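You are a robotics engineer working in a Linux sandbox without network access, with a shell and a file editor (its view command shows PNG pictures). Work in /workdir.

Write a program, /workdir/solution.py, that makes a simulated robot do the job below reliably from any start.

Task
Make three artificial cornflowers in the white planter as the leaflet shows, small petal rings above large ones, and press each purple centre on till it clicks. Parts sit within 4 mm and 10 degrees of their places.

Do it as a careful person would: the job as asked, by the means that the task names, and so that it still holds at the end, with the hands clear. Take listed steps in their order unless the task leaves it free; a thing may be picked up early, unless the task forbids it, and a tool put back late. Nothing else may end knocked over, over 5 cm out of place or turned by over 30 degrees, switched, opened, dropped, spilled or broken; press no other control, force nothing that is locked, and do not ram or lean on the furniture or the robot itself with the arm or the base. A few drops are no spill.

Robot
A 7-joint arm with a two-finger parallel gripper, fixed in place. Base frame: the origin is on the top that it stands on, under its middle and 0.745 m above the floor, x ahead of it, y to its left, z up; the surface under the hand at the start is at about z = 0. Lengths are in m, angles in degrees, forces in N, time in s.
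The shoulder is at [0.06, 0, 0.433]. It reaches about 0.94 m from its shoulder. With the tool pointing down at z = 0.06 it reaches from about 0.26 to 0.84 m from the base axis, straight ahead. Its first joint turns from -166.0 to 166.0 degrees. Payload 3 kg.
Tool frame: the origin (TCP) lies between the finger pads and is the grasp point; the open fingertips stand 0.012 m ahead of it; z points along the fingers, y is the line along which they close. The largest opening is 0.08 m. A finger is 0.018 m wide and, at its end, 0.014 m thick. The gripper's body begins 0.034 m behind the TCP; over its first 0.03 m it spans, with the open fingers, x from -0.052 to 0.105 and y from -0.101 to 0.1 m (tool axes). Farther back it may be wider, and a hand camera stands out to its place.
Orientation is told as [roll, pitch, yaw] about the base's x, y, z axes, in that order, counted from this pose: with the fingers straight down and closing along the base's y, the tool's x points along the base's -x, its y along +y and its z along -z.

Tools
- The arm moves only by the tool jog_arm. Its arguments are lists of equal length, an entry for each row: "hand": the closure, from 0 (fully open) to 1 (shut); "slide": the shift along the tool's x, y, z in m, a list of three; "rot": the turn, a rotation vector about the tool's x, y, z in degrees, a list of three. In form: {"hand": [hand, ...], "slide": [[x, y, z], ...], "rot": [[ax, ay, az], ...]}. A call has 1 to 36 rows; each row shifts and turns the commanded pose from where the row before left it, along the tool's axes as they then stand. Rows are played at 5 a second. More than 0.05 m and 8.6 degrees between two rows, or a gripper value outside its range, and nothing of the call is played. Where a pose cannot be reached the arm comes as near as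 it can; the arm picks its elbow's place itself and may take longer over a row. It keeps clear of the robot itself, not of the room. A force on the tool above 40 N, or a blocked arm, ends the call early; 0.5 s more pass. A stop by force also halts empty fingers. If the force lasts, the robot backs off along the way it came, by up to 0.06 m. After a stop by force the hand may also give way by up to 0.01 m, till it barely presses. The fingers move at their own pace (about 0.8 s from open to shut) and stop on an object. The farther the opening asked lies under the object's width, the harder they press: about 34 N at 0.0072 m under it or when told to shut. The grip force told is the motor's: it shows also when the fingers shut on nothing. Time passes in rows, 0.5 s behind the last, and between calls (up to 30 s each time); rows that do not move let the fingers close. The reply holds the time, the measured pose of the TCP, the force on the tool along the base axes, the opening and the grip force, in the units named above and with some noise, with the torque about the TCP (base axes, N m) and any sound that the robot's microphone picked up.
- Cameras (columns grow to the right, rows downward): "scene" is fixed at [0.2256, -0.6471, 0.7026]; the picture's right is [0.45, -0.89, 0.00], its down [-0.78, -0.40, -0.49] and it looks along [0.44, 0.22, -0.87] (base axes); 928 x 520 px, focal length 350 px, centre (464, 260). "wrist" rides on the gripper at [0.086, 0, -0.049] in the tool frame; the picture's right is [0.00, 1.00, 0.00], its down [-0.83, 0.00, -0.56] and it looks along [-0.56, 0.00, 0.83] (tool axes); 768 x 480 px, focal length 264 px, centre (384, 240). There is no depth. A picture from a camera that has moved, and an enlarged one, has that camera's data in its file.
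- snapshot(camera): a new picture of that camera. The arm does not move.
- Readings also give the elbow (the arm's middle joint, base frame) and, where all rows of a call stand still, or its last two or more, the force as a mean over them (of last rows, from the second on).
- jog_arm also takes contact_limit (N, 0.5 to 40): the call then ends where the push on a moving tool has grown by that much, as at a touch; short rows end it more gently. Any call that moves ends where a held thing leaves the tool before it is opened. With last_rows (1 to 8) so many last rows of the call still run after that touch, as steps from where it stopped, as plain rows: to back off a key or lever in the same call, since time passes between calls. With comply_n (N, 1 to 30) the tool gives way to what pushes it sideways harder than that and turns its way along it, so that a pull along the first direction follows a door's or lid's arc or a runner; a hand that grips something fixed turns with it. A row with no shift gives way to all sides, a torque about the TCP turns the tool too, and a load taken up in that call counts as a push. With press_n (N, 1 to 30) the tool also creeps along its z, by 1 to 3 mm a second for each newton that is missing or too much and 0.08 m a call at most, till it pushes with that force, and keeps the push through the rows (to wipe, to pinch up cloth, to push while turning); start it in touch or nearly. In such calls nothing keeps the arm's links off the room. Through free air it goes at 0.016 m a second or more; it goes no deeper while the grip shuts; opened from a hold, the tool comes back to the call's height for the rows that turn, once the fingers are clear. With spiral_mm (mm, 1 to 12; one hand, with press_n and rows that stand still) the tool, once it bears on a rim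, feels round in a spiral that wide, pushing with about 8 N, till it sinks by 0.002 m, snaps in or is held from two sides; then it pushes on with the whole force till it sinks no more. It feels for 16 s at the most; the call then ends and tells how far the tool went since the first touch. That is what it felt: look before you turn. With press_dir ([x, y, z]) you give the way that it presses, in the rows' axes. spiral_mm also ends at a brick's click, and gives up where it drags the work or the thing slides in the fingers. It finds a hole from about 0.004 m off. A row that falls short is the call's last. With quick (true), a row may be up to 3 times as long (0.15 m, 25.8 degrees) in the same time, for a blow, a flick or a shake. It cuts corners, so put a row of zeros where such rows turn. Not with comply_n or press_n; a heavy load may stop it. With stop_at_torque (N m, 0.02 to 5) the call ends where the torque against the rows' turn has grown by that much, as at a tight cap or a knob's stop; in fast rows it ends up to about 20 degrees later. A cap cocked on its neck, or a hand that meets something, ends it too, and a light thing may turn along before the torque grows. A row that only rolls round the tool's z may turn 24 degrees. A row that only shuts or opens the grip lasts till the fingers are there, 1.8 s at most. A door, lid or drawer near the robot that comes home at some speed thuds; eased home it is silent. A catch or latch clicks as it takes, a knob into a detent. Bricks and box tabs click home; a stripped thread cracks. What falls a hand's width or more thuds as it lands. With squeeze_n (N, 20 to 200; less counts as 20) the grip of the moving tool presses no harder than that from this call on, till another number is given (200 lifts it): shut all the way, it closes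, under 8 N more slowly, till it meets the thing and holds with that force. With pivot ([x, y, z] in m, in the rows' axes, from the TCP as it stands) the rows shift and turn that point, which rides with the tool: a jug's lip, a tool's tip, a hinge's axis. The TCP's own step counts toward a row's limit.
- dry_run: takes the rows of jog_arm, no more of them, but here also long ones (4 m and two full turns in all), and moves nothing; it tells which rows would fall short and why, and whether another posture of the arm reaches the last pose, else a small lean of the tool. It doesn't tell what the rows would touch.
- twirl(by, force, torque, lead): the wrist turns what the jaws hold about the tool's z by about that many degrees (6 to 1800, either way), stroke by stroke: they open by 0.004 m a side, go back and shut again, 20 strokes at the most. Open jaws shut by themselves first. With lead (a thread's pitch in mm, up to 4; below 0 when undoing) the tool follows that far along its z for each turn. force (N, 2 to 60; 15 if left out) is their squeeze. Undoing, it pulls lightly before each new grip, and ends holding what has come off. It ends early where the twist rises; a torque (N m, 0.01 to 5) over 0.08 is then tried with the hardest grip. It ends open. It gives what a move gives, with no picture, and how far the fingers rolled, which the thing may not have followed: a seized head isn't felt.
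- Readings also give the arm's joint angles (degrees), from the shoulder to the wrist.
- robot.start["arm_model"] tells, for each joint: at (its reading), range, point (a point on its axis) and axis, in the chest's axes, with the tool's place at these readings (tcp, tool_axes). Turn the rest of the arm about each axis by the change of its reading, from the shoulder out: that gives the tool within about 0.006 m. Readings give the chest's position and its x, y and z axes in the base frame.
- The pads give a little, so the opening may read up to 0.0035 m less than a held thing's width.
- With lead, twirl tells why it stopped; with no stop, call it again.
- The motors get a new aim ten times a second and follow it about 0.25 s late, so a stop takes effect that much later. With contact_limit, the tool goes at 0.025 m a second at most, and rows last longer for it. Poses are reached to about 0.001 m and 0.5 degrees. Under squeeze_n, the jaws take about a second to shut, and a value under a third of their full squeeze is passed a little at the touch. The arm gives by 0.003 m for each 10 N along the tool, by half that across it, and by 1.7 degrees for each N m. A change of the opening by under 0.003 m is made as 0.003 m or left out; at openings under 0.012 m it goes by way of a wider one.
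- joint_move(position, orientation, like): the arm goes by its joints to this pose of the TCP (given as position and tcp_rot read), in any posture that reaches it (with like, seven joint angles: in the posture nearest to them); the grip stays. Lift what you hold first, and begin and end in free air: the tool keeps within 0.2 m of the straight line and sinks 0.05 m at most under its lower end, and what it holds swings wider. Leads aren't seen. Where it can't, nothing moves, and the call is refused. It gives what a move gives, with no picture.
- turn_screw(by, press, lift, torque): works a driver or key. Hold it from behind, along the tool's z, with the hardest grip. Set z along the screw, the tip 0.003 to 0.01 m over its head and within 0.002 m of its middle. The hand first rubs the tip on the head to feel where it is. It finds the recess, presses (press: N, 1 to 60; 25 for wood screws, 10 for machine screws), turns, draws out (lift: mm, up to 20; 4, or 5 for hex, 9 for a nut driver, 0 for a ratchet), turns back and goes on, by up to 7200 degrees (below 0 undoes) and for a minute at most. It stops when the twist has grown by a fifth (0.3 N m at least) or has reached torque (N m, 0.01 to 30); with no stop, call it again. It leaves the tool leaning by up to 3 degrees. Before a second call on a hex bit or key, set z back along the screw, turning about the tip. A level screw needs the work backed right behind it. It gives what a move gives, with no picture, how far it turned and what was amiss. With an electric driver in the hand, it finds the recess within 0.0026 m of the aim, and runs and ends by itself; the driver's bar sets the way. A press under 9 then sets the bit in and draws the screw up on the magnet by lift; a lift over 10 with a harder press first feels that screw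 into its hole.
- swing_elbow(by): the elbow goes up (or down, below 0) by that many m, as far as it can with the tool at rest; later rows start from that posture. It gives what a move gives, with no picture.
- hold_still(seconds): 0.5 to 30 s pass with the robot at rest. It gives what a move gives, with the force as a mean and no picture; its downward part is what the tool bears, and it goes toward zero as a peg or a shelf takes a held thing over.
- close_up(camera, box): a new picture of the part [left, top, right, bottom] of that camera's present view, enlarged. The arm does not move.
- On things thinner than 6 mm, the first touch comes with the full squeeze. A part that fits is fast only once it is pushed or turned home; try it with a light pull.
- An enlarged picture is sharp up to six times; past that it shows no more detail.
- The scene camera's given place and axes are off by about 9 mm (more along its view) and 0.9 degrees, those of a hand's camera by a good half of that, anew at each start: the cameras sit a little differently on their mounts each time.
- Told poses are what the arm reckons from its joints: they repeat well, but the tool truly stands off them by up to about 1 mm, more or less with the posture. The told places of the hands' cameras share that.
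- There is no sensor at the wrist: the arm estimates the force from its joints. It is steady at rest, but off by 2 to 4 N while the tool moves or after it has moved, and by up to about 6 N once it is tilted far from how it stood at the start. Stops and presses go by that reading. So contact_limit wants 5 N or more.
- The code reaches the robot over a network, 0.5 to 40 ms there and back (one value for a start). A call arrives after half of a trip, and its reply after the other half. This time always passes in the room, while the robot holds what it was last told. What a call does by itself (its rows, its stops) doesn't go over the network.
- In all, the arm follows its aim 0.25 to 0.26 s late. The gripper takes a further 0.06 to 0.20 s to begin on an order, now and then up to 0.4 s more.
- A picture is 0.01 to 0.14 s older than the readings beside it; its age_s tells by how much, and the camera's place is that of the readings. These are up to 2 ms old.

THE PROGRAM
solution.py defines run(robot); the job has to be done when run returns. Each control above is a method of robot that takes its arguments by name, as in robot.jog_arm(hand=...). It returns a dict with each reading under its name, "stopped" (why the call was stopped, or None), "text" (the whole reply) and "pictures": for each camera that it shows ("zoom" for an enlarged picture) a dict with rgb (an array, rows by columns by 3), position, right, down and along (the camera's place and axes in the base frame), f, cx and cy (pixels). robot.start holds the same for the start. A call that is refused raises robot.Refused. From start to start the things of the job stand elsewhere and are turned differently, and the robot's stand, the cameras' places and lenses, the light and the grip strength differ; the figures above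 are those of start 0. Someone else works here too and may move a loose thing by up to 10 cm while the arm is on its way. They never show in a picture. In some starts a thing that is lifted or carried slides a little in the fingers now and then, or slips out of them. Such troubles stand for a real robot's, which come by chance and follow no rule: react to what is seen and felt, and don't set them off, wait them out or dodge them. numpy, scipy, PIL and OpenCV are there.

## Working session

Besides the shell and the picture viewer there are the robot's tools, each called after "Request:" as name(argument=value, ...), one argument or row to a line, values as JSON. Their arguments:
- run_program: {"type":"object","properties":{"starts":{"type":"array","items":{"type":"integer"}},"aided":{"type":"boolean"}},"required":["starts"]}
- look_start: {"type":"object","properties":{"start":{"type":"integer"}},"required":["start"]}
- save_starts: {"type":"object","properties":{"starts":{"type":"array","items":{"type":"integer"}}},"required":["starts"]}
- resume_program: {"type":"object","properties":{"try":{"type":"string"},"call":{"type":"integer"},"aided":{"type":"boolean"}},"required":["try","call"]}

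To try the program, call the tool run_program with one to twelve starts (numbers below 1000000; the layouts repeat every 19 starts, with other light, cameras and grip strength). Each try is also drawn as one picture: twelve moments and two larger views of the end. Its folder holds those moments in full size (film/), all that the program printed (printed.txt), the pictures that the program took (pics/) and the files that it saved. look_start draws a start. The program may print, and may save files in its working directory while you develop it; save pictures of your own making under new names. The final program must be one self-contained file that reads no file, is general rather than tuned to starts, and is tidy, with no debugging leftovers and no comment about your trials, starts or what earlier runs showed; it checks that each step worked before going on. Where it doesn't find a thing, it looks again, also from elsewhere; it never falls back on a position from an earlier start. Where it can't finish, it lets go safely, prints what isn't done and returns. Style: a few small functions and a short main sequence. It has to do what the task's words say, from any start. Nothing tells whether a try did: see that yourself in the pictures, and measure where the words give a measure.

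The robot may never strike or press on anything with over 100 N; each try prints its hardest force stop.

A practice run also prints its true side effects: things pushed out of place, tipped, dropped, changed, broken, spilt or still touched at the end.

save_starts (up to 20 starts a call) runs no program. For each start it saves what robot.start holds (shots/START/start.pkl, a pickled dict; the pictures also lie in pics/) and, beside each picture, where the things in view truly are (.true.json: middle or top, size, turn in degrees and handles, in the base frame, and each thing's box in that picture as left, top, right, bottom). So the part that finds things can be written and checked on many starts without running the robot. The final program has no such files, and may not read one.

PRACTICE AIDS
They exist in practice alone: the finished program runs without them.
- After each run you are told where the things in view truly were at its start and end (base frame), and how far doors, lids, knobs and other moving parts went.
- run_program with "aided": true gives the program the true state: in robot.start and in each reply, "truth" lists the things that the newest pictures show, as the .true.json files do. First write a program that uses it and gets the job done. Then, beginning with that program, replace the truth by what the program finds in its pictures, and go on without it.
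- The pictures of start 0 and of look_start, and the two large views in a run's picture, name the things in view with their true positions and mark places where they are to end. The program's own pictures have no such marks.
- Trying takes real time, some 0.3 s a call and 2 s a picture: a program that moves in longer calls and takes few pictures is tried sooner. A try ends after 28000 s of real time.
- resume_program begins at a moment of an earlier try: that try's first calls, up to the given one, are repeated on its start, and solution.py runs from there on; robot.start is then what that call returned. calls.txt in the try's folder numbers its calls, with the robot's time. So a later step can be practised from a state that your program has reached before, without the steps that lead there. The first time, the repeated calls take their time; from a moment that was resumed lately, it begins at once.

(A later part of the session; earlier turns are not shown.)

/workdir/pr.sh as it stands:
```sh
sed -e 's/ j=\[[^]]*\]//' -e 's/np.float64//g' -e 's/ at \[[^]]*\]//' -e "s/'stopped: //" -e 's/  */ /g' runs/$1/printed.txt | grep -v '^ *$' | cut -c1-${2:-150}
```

```bash
cd /workdir; cat p4.py
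```

```text
# ---------------------------------------------------------------- planning

class Bench:
    """What is known of the table: the sockets, each flower's parts so far, the loose parts, what the fingers met."""

    def __init__(self):
        self.sockets, self.stacks, self.parts, self.bumps = None, ([], [], []), [], []

    def yaw(self):
        return heading(self.sockets[2] - self.sockets[0])

    def remove(self, part):
        self.parts = [other for other in self.parts if other is not part]

    def missing(self):
        """The shapes that are neither mounted nor known to lie anywhere."""
        known = [part.shape for part in self.known()]
        return [shape for shape in SHAPES for _ in range([s for _, s in STEPS].count(shape) - known.count(shape))]

    def seat(self, k, place, shape):
        """Where the shape belongs as the part with that number in flower k."""
        stack, height = self.stacks[k], 0
        if place == 1:
            height = stack[0].seat * MM
        elif place > 1:
            height = height_of(stack[0]) - CUP_DEPTH + sum(s.seat for s in stack[2:place]) * MM
        return upright(self.sockets[k] + (height - SOCKET_DEPTH) * UP, self.yaw() + LEAF_TURNS[k] * bool(shape.blade))

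    def flower(self, k):
        return [Part(shape, self.seat(k, place, shape)) for place, shape in enumerate(self.stacks[k])]

    def post(self, k):
        """What the next part of flower k goes on, as a shape with its origin at the top, where it should be."""
        parts = self.flower(k)
        if not parts:
            return Part(SOCKET, upright(self.sockets[k]))
        carrier, last = parts[0 if len(parts) < 3 else 2], parts[-1]
        top = upright(along(carrier.pose, height_of(carrier.shape)))
        if len(parts) < 3:
            return Part(STEM_TIP, top)
        drop = (top.p[2] - last.pose.p[2]) / MM
        pieces = [(colour, [(z - drop, r) for z, r in profile]) for colour, profile in last.shape.pieces]
        if len(parts) > 3:
            hub, pin = last.shape.seat - drop, [(z - height_of(CUP) / MM, r) for z, r in PIN]
            pieces[0] = ('green', [(hub - 4, 6.17), (hub, 6.17), (hub, pin[0][1])] + pin)
        return Part(Shape('pin', pieces), top)

    def known(self, skip=None):
        """All parts but the loose one or the flower to skip."""
        return [p for p in self.parts if p is not skip] + [p for k in range(3) if k is not skip for p in self.flower(k)]

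    def rim(self):
        sides = grid(np.arange(-.14, .141, .01), [-.04, .04], [.004])
        ends = grid([-.14, .14], np.arange(-.03, .031, .01), [.004])
        return self.sockets[1] + np.vstack([sides, ends]) @ rotation([0, 0, self.yaw()]).T

    def obstacles(self, skip=None):
        walls = [self.rim() * [1, 1, share] for share in (.2, .4, .6, .8, 1)]
        return np.vstack([FIXTURES] + walls + self.bumps + [surface(*part) for part in self.known(skip)])

    def level(self):
        """A height that clears all parts."""
        return max([.1] + [along(pose, height_of(shape))[2] for shape, pose in self.known()]) + .035


def holding(hold, pitch, ahead):
    """A part's pose in the tool frame when it is gripped with that pitch."""
    axes = rotation(hold.turn) @ tool_axes([0, pitch, 0])
    return inverse(Pose(np.array([hold.out, 0, hold.height]) * MM - ahead * axes[:, 2], axes))


def opening_for(shape, tight=False):
    return min(shape.hold.width + (30 if shape.hold.width > 20 else 18) - 8 * tight, 80) * MM


def best_spin(arm, pose, held, spins, opening, obstacles, sweep, ground=0):
    """(cost, pose spun about its axis) for which the hand has most room at the poses of its sweep and reaches them."""
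    options, near = [(np.inf, None)], obstacles[np.linalg.norm(obstacles - pose.p, axis=1) < .36]
    for spin in spins:
        tools = sweep(compose(spun(pose, spin), inverse(held)))
        if lowest(tools[0], hand_boxes(opening)) <= ground:
            continue
        room = min(clearance(tool, opening, near) for tool in tools)
        joints = [arm.clear_of(tool, obstacles) for tool in tools[:2]] if room > .002 else [None]
        if all(q is not None for q in joints):
            strain = abs(joints[0][6] + 45) / 300 + abs(joints[0][4]) / 60 + max(50 - joints[0][3], 0) ** 2 / 60
            options.append((max(.018 - room, 0) / .005 + strain, spun(pose, spin)))
    return min(options, key=lambda option: option[0])


def spins_of(shape):
    return range(0, 360, 180 if shape.blade else 15)


def plan_hold(arm, bench, k, shape, pose, held):
    """(cost, spun pose) for holding the shape at that pose on flower k, coming from above and leaving backward."""
    return best_spin(arm, pose, held, spins_of(shape), opening_for(shape), bench.obstacles(k),
                     lambda tool: [tool, shifted(tool, .07 * UP), backed(tool, .03)])


def tool_on_flower(arm, bench, k, point, held):
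    """The tool's pose for working on the centre of flower k, with the held pose at the point."""
    pose = plan_hold(arm, bench, k, CENTRE, upright(point), held)[1]
    if pose is None:
        raise Trouble('there is no room for the hand')
    return compose(pose, inverse(held))


def plan_mount(arm, bench, k, shape, held):
    last = Pose(bench.post(k).pose.p - shape.depth * MM * UP, bench.seat(k, len(bench.stacks[k]), shape).R)
    return plan_hold(arm, bench, k, shape, last, held)


def grips(part):
    """(cost, shape with its hold, pose in the hand) for the ways to grip a part as it stands or lies."""
    shape, hold, lean = part.shape, part.shape.hold, tilt(part.pose.R)
    ways = [(abs(more) / 4, hold, hold.pitch + more) for more in (0, 8, -8, 16, 24, 28, 32, 36, 40)]
    if lean > 8 and shape.blade:
        blades = [Hold(22, 3, 5.5, 0, 24, (side, 39, 180)) for side in (-90, 90)]
        ways += [(4 + abs(pitch) / 8, blade, pitch) for blade in blades for pitch in range(-45, 46, 15)]
    elif lean > 8:
        heights = range(shape.seat + 20, hold.height + 18, 10) if is_stem(shape) else [hold.height]
        ways = [(abs(less) / 10 + abs(lean - less) / 20 + abs(height - hold.height) / 25 + (side < 0),
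                 hold._replace(height=height), side * (lean - less))
                for less, height, side in grid(range(-40, 51, 10), heights, (1, -1))]
    for cost, hold, pitch in sorted(ways):
        for ahead in np.linspace(hold.ahead, 9.7, 1 if on_board(part.pose) else 7):
            yield cost + (ahead - hold.ahead) / 3, shape._replace(hold=hold), holding(hold, pitch, ahead * MM)


def plan_fetch(arm, bench, k, part):
    """The shape with its hold, its spun pose and its pose in the hand, for which taking and mounting both go well."""
    def sweep(tool):
        return [tool] + [shifted(backed(tool, HOVER), side * STEREO * tool.R[:, 1]) for side in (-1, 1)]
    obstacles, best, fallen = bench.obstacles(part), (np.inf, None, None, None), not on_board(part.pose)
    ground = surface(*part)[:, 2].min() + .0003 if fallen else .001
    for cost, shape, held in grips(part):
        if cost < best[0]:
            opening = opening_for(shape, fallen)
            more, pose = best_spin(arm, part.pose, held, spins_of(shape), opening, obstacles, sweep, ground)
            if cost + more < best[0] and arm.reaches_over(backed(compose(pose, inverse(held)), HOVER), bench.level()):
                more += plan_mount(arm, bench, k, shape, held)[0]
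                best = min(best, (cost + more, shape, pose, held), key=lambda option: option[0])
    return best[1:]


def cheapest(arm, bench, options, obstacles):
    """Of options (cost, tool poses, ...), the cheapest whose poses the arm reaches, without its cost."""
    for _, tools, *rest in sorted(options, key=lambda option: option[0]):
        clear = all(arm.clear_of(tool, obstacles) is not None for tool in tools)
        if clear and arm.reaches_over(tools[0], bench.level()):
            return tools, *rest
    raise Trouble('there is no room for the hand')


def grabs(part):
    """(cost, tool pose) for the ways to get the fingers round a part: a stem anywhere, an upturned ring by its hub."""
    (shape, pose), length = part, height_of(part.shape)
    upturned = shape.hold.width > 20 and tilt(pose.R) > 135
    heights = [0] if upturned else np.arange(.008, length - .005, .01) if is_stem(shape) else [.4 * length]
    pitches = (-45, 45) if upturned else (0,) if is_stem(shape) else range(-45, 61, 15)
    ground = pose.p[2] - .0032 if upturned else surface(*part)[:, 2].min() + .0008
    for height, yaw, pitch in grid(heights, heading(pose.R[:, 2]) + np.arange(0, 360, 15), pitches):
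        tool = backed(Pose(along(pose, height), tool_axes([0, pitch, yaw])), .009)
        bottom = max(ground, along(pose, height)[2] - .012)
        tool = shifted(tool, (bottom - lowest(tool, hand_boxes(0)[:1])) * UP)
        yield abs(pitch) / 30 + abs(height / length - .4), tool


def plan_grab(arm, bench, part):
    """Tool poses, before and at the grip, and an opening for taking a part anyhow."""
    points, obstacles, options = surface(*part), bench.obstacles(part), []
    for cost, tool in grabs(part):
        local = (points - tool.p) @ tool.R
        across = np.r_[0, local[(np.abs(local[:, 0]) < .012) & (local[:, 2] < .014), 1]]
        tool, opening = shifted(tool, (across.min() + across.max()) / 2 * tool.R[:, 1]), np.ptp(across) + .01
        room = min(clearance(backed(tool, back), opening, obstacles) for back in (0, .03, HOVER))
        if opening < (.045 if is_stem(part.shape) else .08) and room > .001:
            options.append((cost + max(.012 - room, 0) / .004 + opening / .01, [backed(tool, HOVER), tool], opening))
    return cheapest(arm, bench, options, obstacles)


def plan_set_down(arm, bench):
    """A tool pose that rests the held part on the free table before the planter, its top up or away from it."""
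    obstacles, options = bench.obstacles(), []
    tree = cKDTree(obstacles)
    for x, y, yaw, pitch in grid([.38, .43, .48], [-.54, -.5, -.46, -.42], range(0, 360, 30), range(-45, 46, 15)):
        tool = Pose(np.array([x, y, 0]), tool_axes([0, pitch, yaw]))
        tool = shifted(tool, -arm.underside(tool) * UP)
        pose = compose(tool, arm.held)
        points = surface(arm.part, pose)
        room, drop = tree.query(points)[0].min(), points[:, 2].min() + .3 * points[:, 2].mean()
        if room > .008 and points[:, 1].min() > TABLE[0, 1] + .025 and clearance(tool, .08, obstacles) > .015:
            cost = drop / .004 + max(tilt(pose.R) - 95, 0) / 4 + 5 * pose.R[1, 2] - min(room, .1) / .02
            options.append((cost, [tool, shifted(tool, bench.level() * UP)]))
    return cheapest(arm, bench, options, obstacles)[0][0]


def plan_push(arm, bench, k, now, goal):
    """Tool poses from above to the end of a push on a blade that turns flower k's leaves from now to the goal."""
    others = [surface(*part) for part in bench.flower(k) if part.shape is not LEAF]
    obstacles, blades, options = np.vstack([bench.obstacles(k)] + others), surface(LEAF, goal), []
    for side, swing, pitch in grid((-1, 1), range(-110, 111, 10), range(40, 91, 10)):
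        push = side * np.sign(now.R[:, 1] @ goal.R[:, 0]) * goal.R[:, 1]
        blade = goal.p + goal.R @ [side * .029, 0, .023]
        end = backed(Pose(blade - .04 * push, tool_axes([0, pitch, heading(-push) + swing])), .012)
        for _ in range(12):
            end = shifted(end, min(clearance(end, 0, blades), .01) * push)
        start = shifted(end, -.025 * push)
        way = [shifted(backed(start, .05), rise * UP) for rise in (.2, .13, .06, 0)] + [start, end]
        room = min(clearance(tool, 0, obstacles) for tool in way)
        if room > .002:
            options.append((max(.012 - room, 0) / .003 + abs(swing) / 20 + pitch / 30, way))
    return cheapest(arm, bench, options, obstacles)[0]


def low_way(arm, bench, goal):
    """Poses that bring the held part to the goal, turning as the joints would and rising no sooner than needed."""
    start, obstacles, way = arm.pose, bench.obstacles(), []
    points, tree, end = surface(arm.part, arm.held), cKDTree(obstacles), arm.joints_for(goal)
    if end is None:
        raise Trouble('a pose is out of reach')

    def clear(tool):
        near = min(clearance(tool, arm.reading['width'], obstacles), tree.query(tool.p + points @ tool.R.T)[0].min())
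        return near > .02 and arm.underside(tool) > .035
    for share, joints in zip(np.linspace(0, 1, 16), np.linspace(arm.reading['joint angles'], end, 16)):
        tool = Pose(start.p + share * (goal.p - start.p), arm.forward(joints).R)
        tool = shifted(tool, (bench.level() - arm.underside(tool)) * UP)
        while tool.p[2] > start.p[2] and clear(shifted(tool, -.01 * UP)):
            tool = shifted(tool, -.01 * UP)
        way.append(tool)
    heights = np.maximum.accumulate([max(tool.p[2], start.p[2]) for tool in way])[1:]
    way = [start] + [Pose(np.r_[tool.p[:2], z], tool.R) for tool, z in zip(way, heights)] + [goal]
    return [pose for a, b in zip(way, way[1:]) for pose in between(a, b, .016)]


# ---------------------------------------------------------------- the job

def approach(arm, goal):
    if not arm.creep(goal, .02, 10):
        raise Trouble('the hand met something on its way')


def close_on(arm, bench, tool, part):
    """Brings the open fingers to the pose, for a fallen stem on till they touch, shuts them and gives their width."""
    tool = backed(tool, -.0025 if is_stem(part.shape) and not on_board(part.pose) else 0)
    approach(arm, backed(tool, .03))
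    arm.settle(backed(tool, .03))
    if arm.creep(backed(tool, .004)) and arm.creep(tool, .001):
        arm.settle(tool)
    else:
        arm.go(backed(arm.pose, .0006))
    if np.linalg.norm(arm.pose.p - tool.p) > .006:
        side = arm.reading['width'] / 2 + .01
        tips = arm.pose.p + grid([-.015, 0, .015], [-side, side], [.009]) @ arm.pose.R.T
        bench.bumps += [tips] if tilt(part.pose.R) > 8 else []
        raise Trouble('the fingers met something')
    if part.shape is CENTRE:  # jaws with no stroke left cannot shoot it away like a pip
        arm.grip(CENTRE.hold.width * MM - .0015)
    if part.shape is not CENTRE or arm.reading['grip_force'] < 15:
        arm.grip(0)
    return arm.reading['width']


def lift(arm, bench, part, shape, held, way):
    bench.remove(part)
    arm.part, arm.held, arm.misses, bench.bumps = shape, held, 0, []
    if not arm.creep(shifted(arm.pose, .03 * way), .004, 10):
        raise Trouble(f'the {shape.name} does not come off')


def let_go(arm, opening):
    arm.part = None
    arm.grip(opening)
    arm.wait()
    arm.creep(backed(arm.pose, .025), .005, 12)


def set_down(arm, bench):
    tool = plan_set_down(arm, bench)
    arm.travel(tool, bench.level())
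    approach(arm, shifted(tool, .02 * UP))
    arm.creep(shifted(tool, .001 * UP))
    let_go(arm, min(np.ptp(surface(arm.part, arm.held)[:, 1]) + .02, .08))


def in_line(held):
    """Where a stem that lay askew between the fingers is once they have shut."""
    x, y, _ = held.R[:, 2]
    turn = rotation([0, 0, -np.degrees(np.arctan(y / x))])
    return Pose(turn @ held.p * [1, 0, 1], turn @ held.R)


def move_clear(arm, bench, part):
    """Lays a part that cannot be mounted from where it lies on the free table."""
    (hover, tool), opening = plan_grab(arm, bench, part)
    arm.grip(opening)
    arm.travel(hover, bench.level())
    approach(arm, hover)
    width = close_on(arm, bench, tool, part)
    shape = part.shape._replace(hold=part.shape.hold._replace(width=max(width / MM, 1.5)))
    held = compose(inverse(arm.pose), part.pose)
    lift(arm, bench, part, shape, in_line(held) if is_stem(part.shape) else held, -tool.R[:, 2])
    arm.go(hover, .01)
    set_down(arm, bench)


def choose(arm, bench, k, shape):
    """A part of that shape and the plan for taking it: a fallen one first, else the one nearest to the planter."""
    parts = [part for part in bench.parts if part.shape is shape]
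    parts.sort(key=lambda part: on_board(part.pose) + np.linalg.norm(part.pose.p - bench.sockets[1]))
    if not parts:
        raise Trouble(f'no {shape.name} is to be seen')
    for part in parts:
        gripped, pose, held = plan_fetch(arm, bench, k, part)
        if gripped:
            return part, gripped, pose, held
    move_clear(arm, bench, parts[0])
    raise Trouble(f'the {shape.name} lay awkwardly and had to be moved')


def fetch(arm, bench, k, shape, sure):
    """Takes a part of that shape; one that seems to stand, with a score under sure, is first seen from all round."""
    part, gripped, guess, held = choose(arm, bench, k, shape)
    hover, width, standing = backed(compose(guess, inverse(held)), HOVER), gripped.hold.width * MM, on_board(guess)
    arm.grip(opening_for(gripped, not standing))
    arm.travel(hover, bench.level())
    approach(arm, hover)
    room = ([10, 10, 2], turn_reach(shape)) if standing else ([5] * 3, [4, 4, 4 if shape.blade else .5])
    found = arm.measure(shape, guess, *room)
    if standing and found.score < sure:
        bench.remove(part)
        part = lying_part(arm, bench, shape, [Blob(shape.pieces[-1][0], surface(*part))])
        if part:
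            bench.parts.append(part)
            return fetch(arm, bench, k, shape, 0)
    if found.score < .37 or not part:
        raise Trouble(f'the {shape.name} is not where it was')
    if abs(close_on(arm, bench, compose(found.pose, inverse(held)), part) - width) > np.clip(.12 * width, .0025, .0045):
        raise Trouble(f'the {shape.name} is not gripped well')
    x, _, z = compose(inverse(arm.pose), found.pose).p
    lift(arm, bench, part, gripped, Pose(np.array([x, held.p[1], z]), held.R), found.pose.R[:, 2] if standing else UP)


def marks_met(shape, pose, view, shifts=np.zeros((1, 3))):
    """For each shift, how well the view shows the part; of a stem, its collar and both ends with no rod beyond."""
    marks = [(1, shape)]
    if is_stem(shape):
        profile, length = shape.pieces[0][1], height_of(shape) / MM
        marks = [(.25, profile[:3] + [(6, 2.6)]), (.5, profile[3:7]), (.25, [(length - 6, 2.6)] + profile[-3:]),
                 (-.17, [(-7, 2.6), (-1, 2.6)]), (-.17, [(length + 1, 2.6), (length + 7, 2.6)])]
        marks = [(weight, Shape('mark', [('green', mark)])) for weight, mark in marks]
    return sum(weight * sum(match(mark, pose, [view], shifts, .8 * MM)) for weight, mark in marks)


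def play_of(shape):
    """The slides (mm) and swings (degrees) that a part can make in the fingers without falling out."""
    if is_stem(shape):
        return grid([0], [0], np.arange(-36, 25, .5)), np.arange(-14, 14.1, .4)
    if shape.name == CENTRE.name:
        return grid([0], [0], np.arange(-4.5, 2, 1.5)), np.arange(-4, 5, 4)
    return grid(np.arange(-6, 7, 1.5), [0], np.arange(-15, 13, 1.5)), np.arange(-40, 41, 4)


def moved_in_hand(shape, tool, guess, view, free):
    """The pose that the view shows best if the part has slid in the fingers and, if it hangs free, swung."""
    (slides, swings), held, found = play_of(shape), compose(inverse(tool), guess), []
    for swing in swings if free else [0]:
        pose = compose(Pose(tool.p, tool.R @ rotation([0, swing, 0])), held)
        shifts = slides * MM @ pose.R.T
        score = marks_met(shape, pose, view, shifts)
        score -= .1 * abs(swing) / swings.max() + 2 * np.linalg.norm(shifts, axis=1)
        found.append((score.max(), shifted(pose, shifts[score.argmax()])))
    return max(found, key=lambda f: f[0])[1]


def check_hold(arm, free=True):
    """Measures where the part sits in the fingers now."""
    arm.wait()
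    shape, guess = arm.part, compose(arm.pose, arm.held)
    view = arm.look(surface(shape, guess), .018)
    room = [1.6, 1.2, 1.6], [5, 8, .5] if shape.hold.width > 20 else [8, 8, 8] if shape.hold.out else [2, 4, .5]
    stayed = fit(shape, guess, [view], *room)
    moved = fit(shape, moved_in_hand(shape, arm.pose, stayed.pose, view, free), [view], *room)
    if is_stem(shape):
        margin = .2 + marks_met(shape, stayed.pose, view)[0] - marks_met(shape, moved.pose, view)[0]
    else:
        margin = .06 + 5 * np.linalg.norm(moved.pose.p - stayed.pose.p)
    found = moved if moved.score > stayed.score + margin else stayed
    if found.score > .3:
        arm.held = compose(inverse(arm.pose), found.pose)


def mount(arm, bench, k):
    """Threads the held part onto its post, or into its socket, stands the flower straight, and lets go."""
    shape, post, last = arm.part, bench.post(k), plan_mount(arm, bench, k, arm.part, arm.held)[1]
    if last is None or arm.misses >= (2 if is_stem(shape) else len(NUDGES)):
        set_down(arm, bench)
        raise Trouble(f'the {shape.name} has to be gripped anew')

    def tool_at(foot):
        return compose(Pose(foot, last.R), inverse(arm.held))
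    lookout = arm.above(looking_down(tool_at(post.pose.p + .035 * UP)), bench.level())
    lookout = arm.above(facing(lookout, post.pose.p), bench.level())
    arm.follow(low_way(arm, bench, lookout))
    arm.travel(lookout, bench.level())
    check_hold(arm)
    found = arm.measure(*post, [12, 12, 3], [.1] * 3 if post.shape is SOCKET else [3, 3, .5])
    if found.score < .4 or np.linalg.norm(found.pose.p - post.pose.p) > .011:
        raise Trouble('the flower is not where it was')
    tip = found.pose.p + last.R @ NUDGES[arm.misses]
    arm.travel(tool_at(tip), bench.level())
    approach(arm, tool_at(tip + .012 * UP))
    check_hold(arm)
    arm.creep(tool_at(tip + .003 * UP))
    arm.settle(tool_at(tip + .003 * UP), arm.held.p)
    arm.creep(tool_at(tip - shape.depth * MM * UP), .0015, 6)
    check_hold(arm, free=False)
    foot = compose(arm.pose, arm.held).p
    if not .55 * shape.depth * MM < tip[2] - foot[2] < (SOCKET_DEPTH + .002 if post.shape is SOCKET else 1):
        arm.misses += 1
        raise Trouble(f'the {shape.name} did not go on')
    if post.shape is not SOCKET:
        arm.creep(shifted(arm.pose, (post.pose.p - foot) * [1, 1, 0] + .0003 * UP), .0015)
    let_go(arm, opening_for(shape) - .006)


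def seated(arm, bench, k, shape, place):
    """Looks from above whether the shape sits in that place of flower k; gives its pose or None."""
    seat = bench.seat(k, place, shape)
    if not place:
        shape, seat = STEM_TIP, upright(along(seat, height_of(shape)))
    level = max(bench.level(), seat.p[2] + height_of(shape) + .03)
    near = np.linalg.norm(arm.pose.p[:2] - seat.p[:2]) < .03 and tilt(arm.pose.R) > 140
    stand = Pose(seat.p, arm.pose.R if near else tool_axes([0, 0, bench.yaw() + 90]))
    arm.travel(facing(arm.above(stand, level), seat.p), level)
    found = arm.measure(shape, seat, [9, 9, 6], [4, 4, 90 if shape.blade else .5])
    if found.score > .39 + 8 * np.linalg.norm(found.pose.p - seat.p) and abs(found.pose.p[2] - seat.p[2]) < .0035:
        return found.pose


def press(arm, bench, k, centre):
    """Presses the centre with the shut fingertips, harder each time, till it clicks."""
    top = along(centre, height_of(CENTRE))
    tool = tool_on_flower(arm, bench, k, top, Pose(np.array([0, 0, .012]), tool_axes([0, 0, 0])))
    arm.grip(0)
    arm.travel(tool, max(bench.level(), top[2] + .03))
    approach(arm, shifted(tool, .005 * UP))
    arm.clicked = False
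    for limit in (10, 15, 20, 26, 32):
        arm.settle(shifted(tool, .002 * UP))
        arm.creep(shifted(tool, -.014 * UP), .001, limit)
        arm.go(shifted(arm.pose, (tool.p[2] + .002 - arm.pose.p[2]) * UP), .002)
        if arm.clicked:
            return
    raise Trouble('the centre does not click')


def add_part(arm, bench, attempt, k, shape):
    """One step of the leaflet; after a trouble it goes on from wherever the part has got to."""
    place = len(bench.stacks[k])
    pose = attempt and not arm.part and seated(arm, bench, k, shape, place)
    if not pose and not arm.part:
        if attempt:
            survey(arm, bench)
        fetch(arm, bench, k, shape, .7 if attempt and shape is CENTRE else .53)
    if not pose:
        mount(arm, bench, k)
        pose = seated(arm, bench, k, shape, place)
    if not pose:
        raise Trouble(f'the {shape.name} is not in its place')
    if shape is CENTRE:
        press(arm, bench, k, pose)
    bench.stacks[k].append(shape)


def turn_leaves(arm, bench, attempt):
    """Checks which way all leaves point, and pushes back a pair that has been turned."""
    seats, turns = [bench.seat(k, 1, LEAF) for k in range(3)], np.arange(-90, 90, 1.5)
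    views = close_views(arm, bench, np.vstack([surface(LEAF, seat) for seat in seats]), .02)
    for k, seat in enumerate(seats):
        shifts = grid(*[(-.0015, 0, .0015)] * 2, [0])
        error = turns[np.argmax([sum(match(LEAF, spun(seat, turn), views, shifts, 1.6 * MM)).max() for turn in turns])]
        if abs(error) > 5:
            push = np.clip(error + 3 * np.sign(error), -28, 28)
            *way, end = plan_push(arm, bench, k, spun(seat, error), spun(seat, error - push))
            arm.grip(0)
            arm.travel(way[0], bench.level())
            for goal in way:
                approach(arm, goal)
            arm.settle(way[-1])
            arm.creep(end, .002, 10)
            for goal in way[::-1]:
                arm.creep(goal, .01, 10)
            raise Trouble('a pair of leaves had been turned')


def straighten(arm, bench, attempt, k):
    """Checks that flower k stands upright, and if not draws it there by its centre, for stem and cup have play."""
    pose = seated(arm, bench, k, CENTRE, len(bench.stacks[k]) - 1)
    if not pose:
        raise Trouble('a centre is not in its place')
    if np.linalg.norm(along(pose, .008)[:2] - bench.sockets[k][:2]) > .0018 + .0002 * attempt:
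        held = holding(CENTRE.hold, 0, CENTRE.hold.ahead * MM)
        tool = tool_on_flower(arm, bench, k, along(pose, .013) - .013 * UP, held)
        arm.grip(opening_for(CENTRE) - .006)
        arm.travel(tool, bench.level())
        close_on(arm, bench, tool, Part(CENTRE, pose))
        arm.creep(Pose(np.r_[bench.sockets[k][:2], tool.p[2]], tool.R), .001)
        let_go(arm, opening_for(CENTRE) - .006)
        raise Trouble('a flower was leaning')


def look_round(arm, bench, attempt):
    if not attempt:
        locate_planter(arm, bench)
    survey(arm, bench)


def leave(arm, bench, attempt):
    if arm.part:
        set_down(arm, bench)
    arm.travel(STATIONS[0], max(bench.level(), SURVEY_LEVEL))


def withdraw(arm):
    """Takes the hand up out of whatever it was doing."""
    if not arm.part:
        arm.grip(min(arm.reading['width'] + .02, .08))
    arm.creep(shifted(arm.pose, .05 * UP), .005, 12)


def persist(arm, bench, task, step, *args):
    """Does a step till it goes through without trouble, looking for the planter anew before each repeat."""
    for attempt in range(ATTEMPTS):
        try:
            if attempt:
                withdraw(arm)
                locate_planter(arm, bench)
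            step(arm, bench, attempt, *args)
            return True
        except (Trouble, arm.robot.Refused, ValueError, cv2.error) as trouble:
            print(f'{task}: {trouble}.')
    print(f'Not done: {task}.')
    return False


def assemble(arm, bench, steps):
    """Does steps of the leaflet and then checks the leaves; tells whether all parts went on."""
    if all(persist(arm, bench, f'Adding the {shape.name} to flower {k + 1}', add_part, k, shape) for k, shape in steps):
        persist(arm, bench, 'Checking the leaves', turn_leaves)
        return True


def report(bench):
    for k, stack in enumerate(bench.stacks):
        lacking = [shape.name for flower, shape in STEPS if flower == k][len(stack):]
        print(f'Flower {k + 1} still lacks: {", ".join(lacking)}.' if lacking else f'Flower {k + 1} is complete.')


def run(robot):
    arm, bench = Arm(robot), Bench()
    found = persist(arm, bench, 'Finding the parts', look_round)
    if found and assemble(arm, bench, STALKS) and assemble(arm, bench, HEADS):
        for k in range(3):
            persist(arm, bench, f'Checking flower {k + 1}', straighten, k)
    persist(arm, bench, 'Clearing the hand', leave)
    report(bench)
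```

```bash
cd /workdir; bash pr.sh 035_start82 170 | head -120; ls runs/035_start82 | head; cat dev.py dev2.py
```

```text
 planter [[0.3296, -0.3358, 0.0542], [0.4165, -0.3057, 0.0542], [0.5034, -0.2755, 0.0542]] [ 0.0054 -0.0009 0.0078 0.0122 0.0035 0.0003]
 survey 15s 17 missing [] []
== 1 long stem t=69.0
 fit long stem [27, 28] d=[0. 0.9 0.2] tilt=2.6 s=0.68 c=0.72
 got 1s t=108.6 p=[0.2045, -0.2335, 0.1759] r=[-3.2, -35.1, 131.9] w=0.0053 
 fit socket [30, 31] d=[0.6 0.2 0.6] tilt=0.0 s=0.92 c=1.00
 ! t=140.8 p=[0.4168, -0.3061, 0.1573] r=[0.1, -35.3, 139.1] w=0.0052 ['stopped in row 27: F']
 put 3s t=145.8 p=[0.4271, -0.3147, 0.1775] r=[0.1, -35.2, 139.1] w=0.0172 
 fit stem tip [34, 35] d=[-0.4 -0.4 -0. ] tilt=0.3 s=0.94 c=1.00
== 2 short stem t=150.8
 fit short stem [36, 37] d=[0.3 0.1 0.1] tilt=0.2 s=0.65 c=0.68
 got 1s t=172.5 p=[0.1354, -0.2277, 0.14] r=[0.0, -34.9, 102.1] w=0.0052 
 fit socket [39, 40] d=[ 0.9 -0.2 1. ] tilt=0.0 s=0.98 c=1.00
 ! t=208.1 p=[0.5043, -0.2768, 0.128] r=[0.1, -36.2, 139.0] w=0.0052 ['stopped in row 24: F']
 put 3s t=213.3 p=[0.5162, -0.2862, 0.1483] r=[0.1, -36.2, 139.0] w=0.0172 
 fit stem tip [43, 44] d=[ 0.2 -0.2 0.3] tilt=0.2 s=0.92 c=0.94
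== 0 short stem t=218.4
 fit short stem [45, 46] d=[ 0.6 -0.2 -0.1] tilt=0.2 s=0.64 c=0.66
 got 1s t=243.3 p=[0.0601, -0.2273, 0.1408] r=[0.0, -35.2, 87.7] w=0.0055 
 fit socket [48, 49] d=[0.4 0.1 0.7] tilt=0.0 s=0.95 c=1.00
 put 3s t=285.2 p=[0.3329, -0.3493, 0.1416] r=[0.4, -35.3, 94.1] w=0.0174 
 fit stem tip [52, 53] d=[ 0.3 0.4 -0.3] tilt=0.1 s=0.94 c=0.99
== 0 leaf pair t=290.3
 fit leaf pair [54, 55] d=[-0.5 -0.2 -0.2] tilt=0.1 s=0.79 c=0.64
 got 0s t=317.3 p=[0.1903, -0.2978, 0.0557] r=[-0.1, -0.3, -6.7] w=0.0118 
 fit stem tip [57, 58] d=[ 0.1 0. -0. ] tilt=0.1 s=0.77 c=0.51
 put 2s t=349.8 p=[0.3293, -0.3365, 0.1592] r=[-0.2, 1.0, 44.1] w=0.0238 
 fit leaf pair [61, 62] d=[ 0.3 0.5 -1.1] tilt=0.8 s=0.59 c=0.35
== 1 leaf pair t=354.8
 fit leaf pair [63, 64] d=[-0.6 0.4 0.1] tilt=0.4 s=0.79 c=0.63
 got 1s t=386.5 p=[0.1346, -0.3524, 0.0563] r=[0.1, -0.3, 2.6] w=0.0118 
 fit stem tip [66, 67] d=[-0.1 -0.4 -0.2] tilt=0.3 s=0.87 c=0.75
 put 2s t=419.3 p=[0.4164, -0.3067, 0.1922] r=[-0.1, 0.6, 4.1] w=0.0238 
 fit leaf pair [70, 71] d=[ 0.1 -0.7 -1.3] tilt=0.3 s=0.53 c=0.28
== 2 leaf pair t=424.1
 fit leaf pair [72, 73] d=[-0.1 0.9 -0.2] tilt=0.2 s=0.78 c=0.63
 got 1s t=455.8 p=[0.0795, -0.2965, 0.0556] r=[0.2, -0.1, 7.8] w=0.0118 
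 fit stem tip [75, 76] d=[ 0.4 0.1 -0.6] tilt=0.2 s=0.85 c=0.78
 put 2s t=491.4 p=[0.504, -0.2758, 0.1571] r=[0.4, 1.1, 53.9] w=0.0238 
 fit leaf pair [79, 80] d=[ 0.2 0.5 -1. ] tilt=0.6 s=0.61 c=0.36
== 0 cup t=519.9
 fit cup [87, 88] d=[-0.5 0.1 -0.3] tilt=0.2 s=0.82 c=0.66
 got 1s t=553.5 p=[0.209, -0.4185, 0.0742] r=[0.2, 0.0, -22.5] w=0.0049 
 fit stem tip [90, 91] d=[-0.1 -0.1 -0.4] tilt=0.2 s=0.75 c=0.47
 put 2s t=583.2 p=[0.3281, -0.3364, 0.2008] r=[-0.1, 0.0, -10.9] w=0.0168 
 fit cup [94, 95] d=[-0.1 -0.1 -0.3] tilt=0.4 s=0.82 c=0.68
== 1 cup t=588.1
 fit cup [96, 97] d=[-0.7 0.1 0.2] tilt=0.2 s=0.80 c=0.65
 got 1s t=617.7 p=[0.134, -0.417, 0.0755] r=[0.1, -0.2, -41.2] w=0.0049 
 fit stem tip [99, 100] d=[-0.2 -0.3 -0.2] tilt=0.1 s=0.79 c=0.54
 put 2s t=646.5 p=[0.416, -0.3071, 0.2364] r=[0.2, 0.1, 4.0] w=0.0168 
 fit cup [103, 104] d=[ 0.1 -0.1 -0.2] tilt=0.1 s=0.76 c=0.52
== 2 cup t=651.3
 fit cup [105, 106] d=[-0.7 0.4 0.3] tilt=0.2 s=0.82 c=0.65
 got 1s t=680.5 p=[0.0586, -0.4167, 0.0748] r=[0.3, 0.4, -40.8] w=0.0048 
 fit stem tip [108, 109] d=[ 0.4 0.1 -0.7] tilt=0.3 s=0.71 c=0.44
 put 2s t=716.1 p=[0.5024, -0.276, 0.2001] r=[-0.3, 0.4, -11.2] w=0.0168 
 fit cup [112, 113] d=[ 0.4 0.3 -0. ] tilt=0.1 s=0.82 c=0.67
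== 0 large blue ring t=721.0
 fit large blue ring [114, 115] d=[-1. 0.1 -0.4] tilt=0.5 s=0.67 c=0.42
 got 1s t=753.2 p=[0.7612, -0.2471, 0.0536] r=[-0.3, -0.4, 83.4] w=0.0549 
 fit pin [117, 118] d=[-0.4 0. 0.1] tilt=0.2 s=0.75 c=0.44
 put 2s t=787.6 p=[0.3299, -0.337, 0.2071] r=[-0.3, 0.3, -10.9] w=0.0738 
 fit large blue ring [121, 122] d=[-0.6 0.7 -0.2] tilt=0.2 s=0.61 c=0.37
== 1 large yellow ring t=792.7
 fit large yellow ring [123, 124] d=[-0.9 -0.5 -0.3] tilt=0.3 s=0.68 c=0.35
 got 1s t=824.0 p=[0.6511, -0.246, 0.0529] r=[0.0, -0.1, 58.0] w=0.0549 
 fit pin [126, 127] d=[ 0.4 -0.2 -0.3] tilt=0.3 s=0.76 c=0.49
 ! t=847.3 p=[0.4177, -0.3053, 0.2265] r=[0.2, 0.2, 3.9] w=0.0538 ['stopped in row 13: F']
Adding the large yellow ring to flower 2: the large yellow ring did not go on.
 planter [[0.3296, -0.3358, 0.0542], [0.4165, -0.3057, 0.0542], [0.5034, -0.2755, 0.0542]] [ 0.0054 -0.0009 0.0078 0.0122 0.0035 0.0003]
 fit pin [133, 134] d=[-10.3 4.3 0. ] tilt=0.6 s=0.18 c=0.04
Adding the large yellow ring to flower 2: the flower is not where it was.
 planter [[0.3296, -0.3358, 0.0542], [0.4165, -0.3057, 0.0542], [0.5034, -0.2755, 0.0542]] [ 0.0054 -0.0009 0.0078 0.0122 0.0035 0.0003]
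 ! t=876.5 p=[0.4197, -0.3616, 0.36] r=[-2.7, 8.2, 68.5] w=0.0246 ['heard: thud', 'stopped in row 5: the held thing left the tool']
Adding the large yellow ring to flower 2: the large yellow ring slipped out of the fingers.
 planter [[0.3296, -0.3358, 0.0542], [0.4165, -0.3057, 0.0542], [0.5034, -0.2755, 0.0542]] [ 0.0054 -0.0009 0.0078 0.0122 0.0035 0.0003]
 fit large yellow ring [139, 140] d=[-8.7 -1.6 -1. ] tilt=0.2 s=0.22 c=0.08
 lying 6s large yellow ring 4042 [159, 160, 161] mid=[ 0.9299 -0.1944 0.066 ] tilt=133 s=0.20 true []
 lying 12s large yellow ring 1862 [162, 163, 164, 165, 166, 167] mid=[ 0.622 -0.5094 0.0043] tilt=2 s=0.65 true []
 survey 32s 7 missing [] [('large yellow ring', [0.622, -0.509, -0.002])]
 fit large yellow ring [168, 169] d=[ 0.9 -0.7 0.6] tilt=0.8 s=0.68 c=0.38
 ! t=1013.4 p=[0.6225, -0.5094, 0.0204] r=[-0.4, 0.2, -33.4] w=0.076 ['stopped in row 5: F']
Adding the large yellow ring to flower 2: the fingers met something.
 planter [[0.3296, -0.3358, 0.0542], [0.4165, -0.3057, 0.0542], [0.5034, -0.2755, 0.0542]] [ 0.0054 -0.0009 0.0078 0.0122 0.0035 0.0003]
 fit large yellow ring [172, 173] d=[-8.9 -1.9 -1. ] tilt=0.1 s=0.22 c=0.08
 lying 8s large yellow ring 4008 [192, 193, 194] mid=[ 0.9305 -0.1956 0.0651] tilt=133 s=0.18 true []
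 lying 15s large yellow ring 1865 [195, 196, 197, 198, 199, 200] mid=[ 0.6221 -0.5093 0.0046] tilt=1 s=0.63 true []
 survey 36s 7 missing [] [('large yellow ring', [0.622, -0.509, -0.002])]
 fit large yellow ring [201, 202] d=[ 0.6 -0.8 0.6] tilt=0.6 s=0.66 c=0.36
 ! t=1158.0 p=[0.6223, -0.5097, 0.0195] r=[0.4, 0.6, -34.5] w=0.0759 ['stopped in row 4: F']
 got 1s t=1162.7 p=[0.6227, -0.5107, 0.0498] r=[0.4, 0.7, -34.5] w=0.0545 
 fit pin [204, 205] d=[ 9.9 2.6 -0.9] tilt=0.9 s=0.19 c=0.08
Adding the large yellow ring to flower 2: the flower is not where it was.
 planter [[0.3296, -0.3358, 0.0542], [0.4165, -0.3057, 0.0542], [0.5034, -0.2755, 0.0542]] [ 0.0054 -0.0009 0.0078 0.0122 0.0035 0.0003]
 fit pin [209, 210] d=[ 8.8 2.3 -0.8] tilt=0.6 s=0.19 c=0.08
Adding the large yellow ring to flower 2: the flower is not where it was.
 planter [[0.3296, -0.3358, 0.0542], [0.4165, -0.3057, 0.0542], [0.5034, -0.2755, 0.0542]] [ 0.0054 -0.0009 0.0078 0.0122 0.0035 0.0003]
 fit pin [214, 215] d=[ 8.2 2.4 -0.9] tilt=1.2 s=0.20 c=0.08
Adding the large yellow ring to flower 2: the flower is not where it was.
 planter [[0.3296, -0.3358, 0.0542], [0.4165, -0.3057, 0.0542], [0.5034, -0.2755, 0.0542]] [ 0.0054 -0.0009 0.0078 0.0122 0.0035 0.0003]
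 fit pin [219, 220] d=[0.4 4.2 1.3] tilt=0.4 s=0.18 c=0.05
Adding the large yellow ring to flower 2: the flower is not where it was.
 planter [[0.3296, -0.3358, 0.0542], [0.4165, -0.3057, 0.0542], [0.5034, -0.2755, 0.0542]] [ 0.0054 -0.0009 0.0078 0.0122 0.0035 0.0003]
 fit pin [224, 225] d=[ 1.4 -5.4 0.1] tilt=0.3 s=0.17 c=0.02
Adding the large yellow ring to flower 2: the flower is not where it was.
 planter [[0.3296, -0.3358, 0.0542], [0.4165, -0.3057, 0.0542], [0.5034, -0.2755, 0.0542]] [ 0.0054 -0.0009 0.0078 0.0122 0.0035 0.0003]
 fit pin [229, 230] d=[0.2 4.4 1. ] tilt=0.4 s=0.18 c=0.05
Adding the large yellow ring to flower 2: the flower is not where it was.
Not done: Adding the large yellow ring to flower 2.
 set down t=1290.4 p=[0.3803, -0.5181, 0.0437] r=[-0.4, 44.8, -90.6] w=0.0723 
Flower 1 still lacks: small blue ring, centre.
Flower 2 still lacks: large yellow ring, small yellow ring, centre.
Flower 3 still lacks: pink bud ring, centre.
mem 374
001.pkl
002.pkl
003.pkl
004.pkl
005.pkl
006.pkl
007.pkl
008.pkl
009.pkl
010.pkl


import pickle as _pk
_CAP = [3200]; _n = [0]; _tag = ['']; _truth = [None]
def _brief(r):
    extra = [l for l in r['text'].split('\n') if l.split(':')[0] not in ('time_s', 'position', 'tcp_rot', 'force', 'torque', 'width', 'grip_force', 'joint angles', 'elbow', 'chest position', 'chest axes', "joints allow a turn about the tool's z of", 'mean force', 'stops so far')]
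    return f"t={r['time_s']} p={r['position']} r={r['tcp_rot']} j={[round(x) for x in r['joint angles']]} w={r['width']} {[e.replace('the force on the tool changed by as much as was asked', 'F').split('; the comm')[0][:130] for e in extra] or ''}"
_note = Arm.note
def _note2(s, r):
    b = _brief(r)
    if r['time_s'] > _CAP[0]: raise RuntimeError('time cap')
    if b[-1] == ']': print('   !', b)
    return _note(s, r)
Arm.note = _note2
class _Robot:
    def __init__(s, r): s._r = r
    def __getattr__(s, k):
        f = getattr(s._r, k)
        if k not in ('close_up', 'snapshot'): return f
        def g(**kw):
            r = f(**kw); _truth[0] = r.get('truth'); return r
        return g
_init = Arm.__init__
def _init2(s, robot): _init(s, _Robot(robot)); _arm[0] = s
_arm = [None]; Arm.__init__ = _init2
_vinit = View.__init__
def _vinit2(s, c, mount):
    _vinit(s, c, mount); _n[0] += 1; s.n = _n[0]; a = _arm[0]
    d = {k: x for k, x in c.items() if k != 'rgb'}
    _pk.dump(d | dict(png=cv2.imencode('.png', c['rgb'])[1], mount=mount, p=a.pose.p, e=a.reading['tcp_rot'], w=a.reading['width'], t=a.reading['time_s'], truth=_truth[0]), open(f'{s.n:03d}.pkl', 'wb'))
View.__init__ = _vinit2
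_fit = fit
def fit(shape, guess, views, reach, turn):
    f = _fit(shape, guess, views, reach, turn)
    _pk.dump(dict(shape=tuple(shape._replace(hold=shape.hold and tuple(shape.hold))), guess=tuple(guess), n=[v.n for v in views], reach=reach, turn=turn, pose=tuple(f.pose), score=f.score), open('fits.pk', 'ab'))
    if (shape is not SOCKET or len(views) > 1) and not (len(views) == 1 and max(reach) == 1.6):
        print(f"  fit {shape.name} {[v.n for v in views]} at {f.pose.p.round(4)} d={(guess.R.T @ (f.pose.p - guess.p) * 1000).round(1)} tilt={tilt(f.pose.R):.1f} s={f.score:.2f} c={f.colour:.2f}")
    return f
import time as _time
def _wrap(name, after=None):
    f = globals()[name]
    def g(*a):
        t = _time.process_time()
        if name == 'add_part' and not a[2]: print(f"== {a[3]} {a[4].name} t={_arm[0].reading['time_s']}"); _step[0] += 1
        r = f(*a)
        if after: after(r, a, _time.process_time() - t)
        return r
    globals()[name] = g
_step = [-1]
def _true(name):
    key = {'short stem': 'short', 'long stem': 'long', 'centre': 'centre', 'cup': 'cup'}.get(name, name.replace(' ring', ''))
    return [(t['centre'], t['tilt']) for t in _truth[0] or [] if key in t['name']]
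def _lf(r, a, t):
    _pk.dump(dict(shape=a[0].name, blob=tuple(a[1]), n=[v.n for v in a[2]]), open('lying.pk', 'ab'))
    print(f'  lying {t:.0f}s {a[0].name} {len(a[1].points)} {[v.n for v in a[2]]} mid={along(r.pose, height_of(a[0]) / 2).round(4)} tilt={tilt(r.pose.R):.0f} s={r.score:.2f} true', _true(a[0].name))
_lying_fit = lying_fit
def lying_fit(*a):
    global fit
    keep, fit = fit, _fit
    try: return _lying_fit(*a)
    finally: fit = keep
_wrap('lying_fit', _lf)
_lying_centre = lying_centre
def lying_centre(blob, views):
    global fit
    keep, fit, t = fit, _fit, _time.process_time()
    try: r = _lying_centre(blob, views)
    finally: fit = keep
    _lf(r, (CENTRE, blob, views), _time.process_time() - t); print('  cover', [round(float(covering(CENTRE_OUTLINE, r.pose, v)), 2) for v in views], 'heading', round(heading(r.pose.R[:, 2]))); return r
_wrap('add_part')
_wrap('survey', lambda r, a, t: print(f'  survey {t:.0f}s', len(a[1].parts), 'missing', [s.name for s in a[1].missing()], [(p.shape.name, p.pose.p.round(3).tolist()) for p in a[1].parts if not on_board(p.pose)]))
_wrap('locate_planter', lambda r, a, t: print('  planter', a[1].sockets.round(4).tolist(), a[0].mount.round(4)))
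_wrap('fetch', lambda r, a, t: print(f'  got {t:.0f}s', _brief(a[0].reading)))
_wrap('mount', lambda r, a, t: print(f'  put {t:.0f}s', _brief(a[0].reading)))
_wrap('straighten', lambda r, a, t: print(f'  straight', a[3]))
_wrap('set_down', lambda r, a, t: print('  set down', _brief(a[0].reading)))
_wrap('plan_grab', lambda r, a, t: print('  grab', r[0][1].p.round(3), r[0][1].R[:, 2].round(2), round(r[1], 3)))
_wrap('plan_push', lambda r, a, t: print('  push', a[2], round(heading(a[3].R[:, 0]) - a[1].yaw()), '->', round(heading(a[4].R[:, 0]) - a[1].yaw()), r[-1].p.round(3), r[-1].R[:, 2].round(2)))
_run = run
def run(robot):
    try: _run(robot)
    finally:
        import resource
        _arm[0].zoom([150, 40, 618, 332]); print('mem', resource.getrusage(0).ru_maxrss // 1000); print(' ' * 1500)
```

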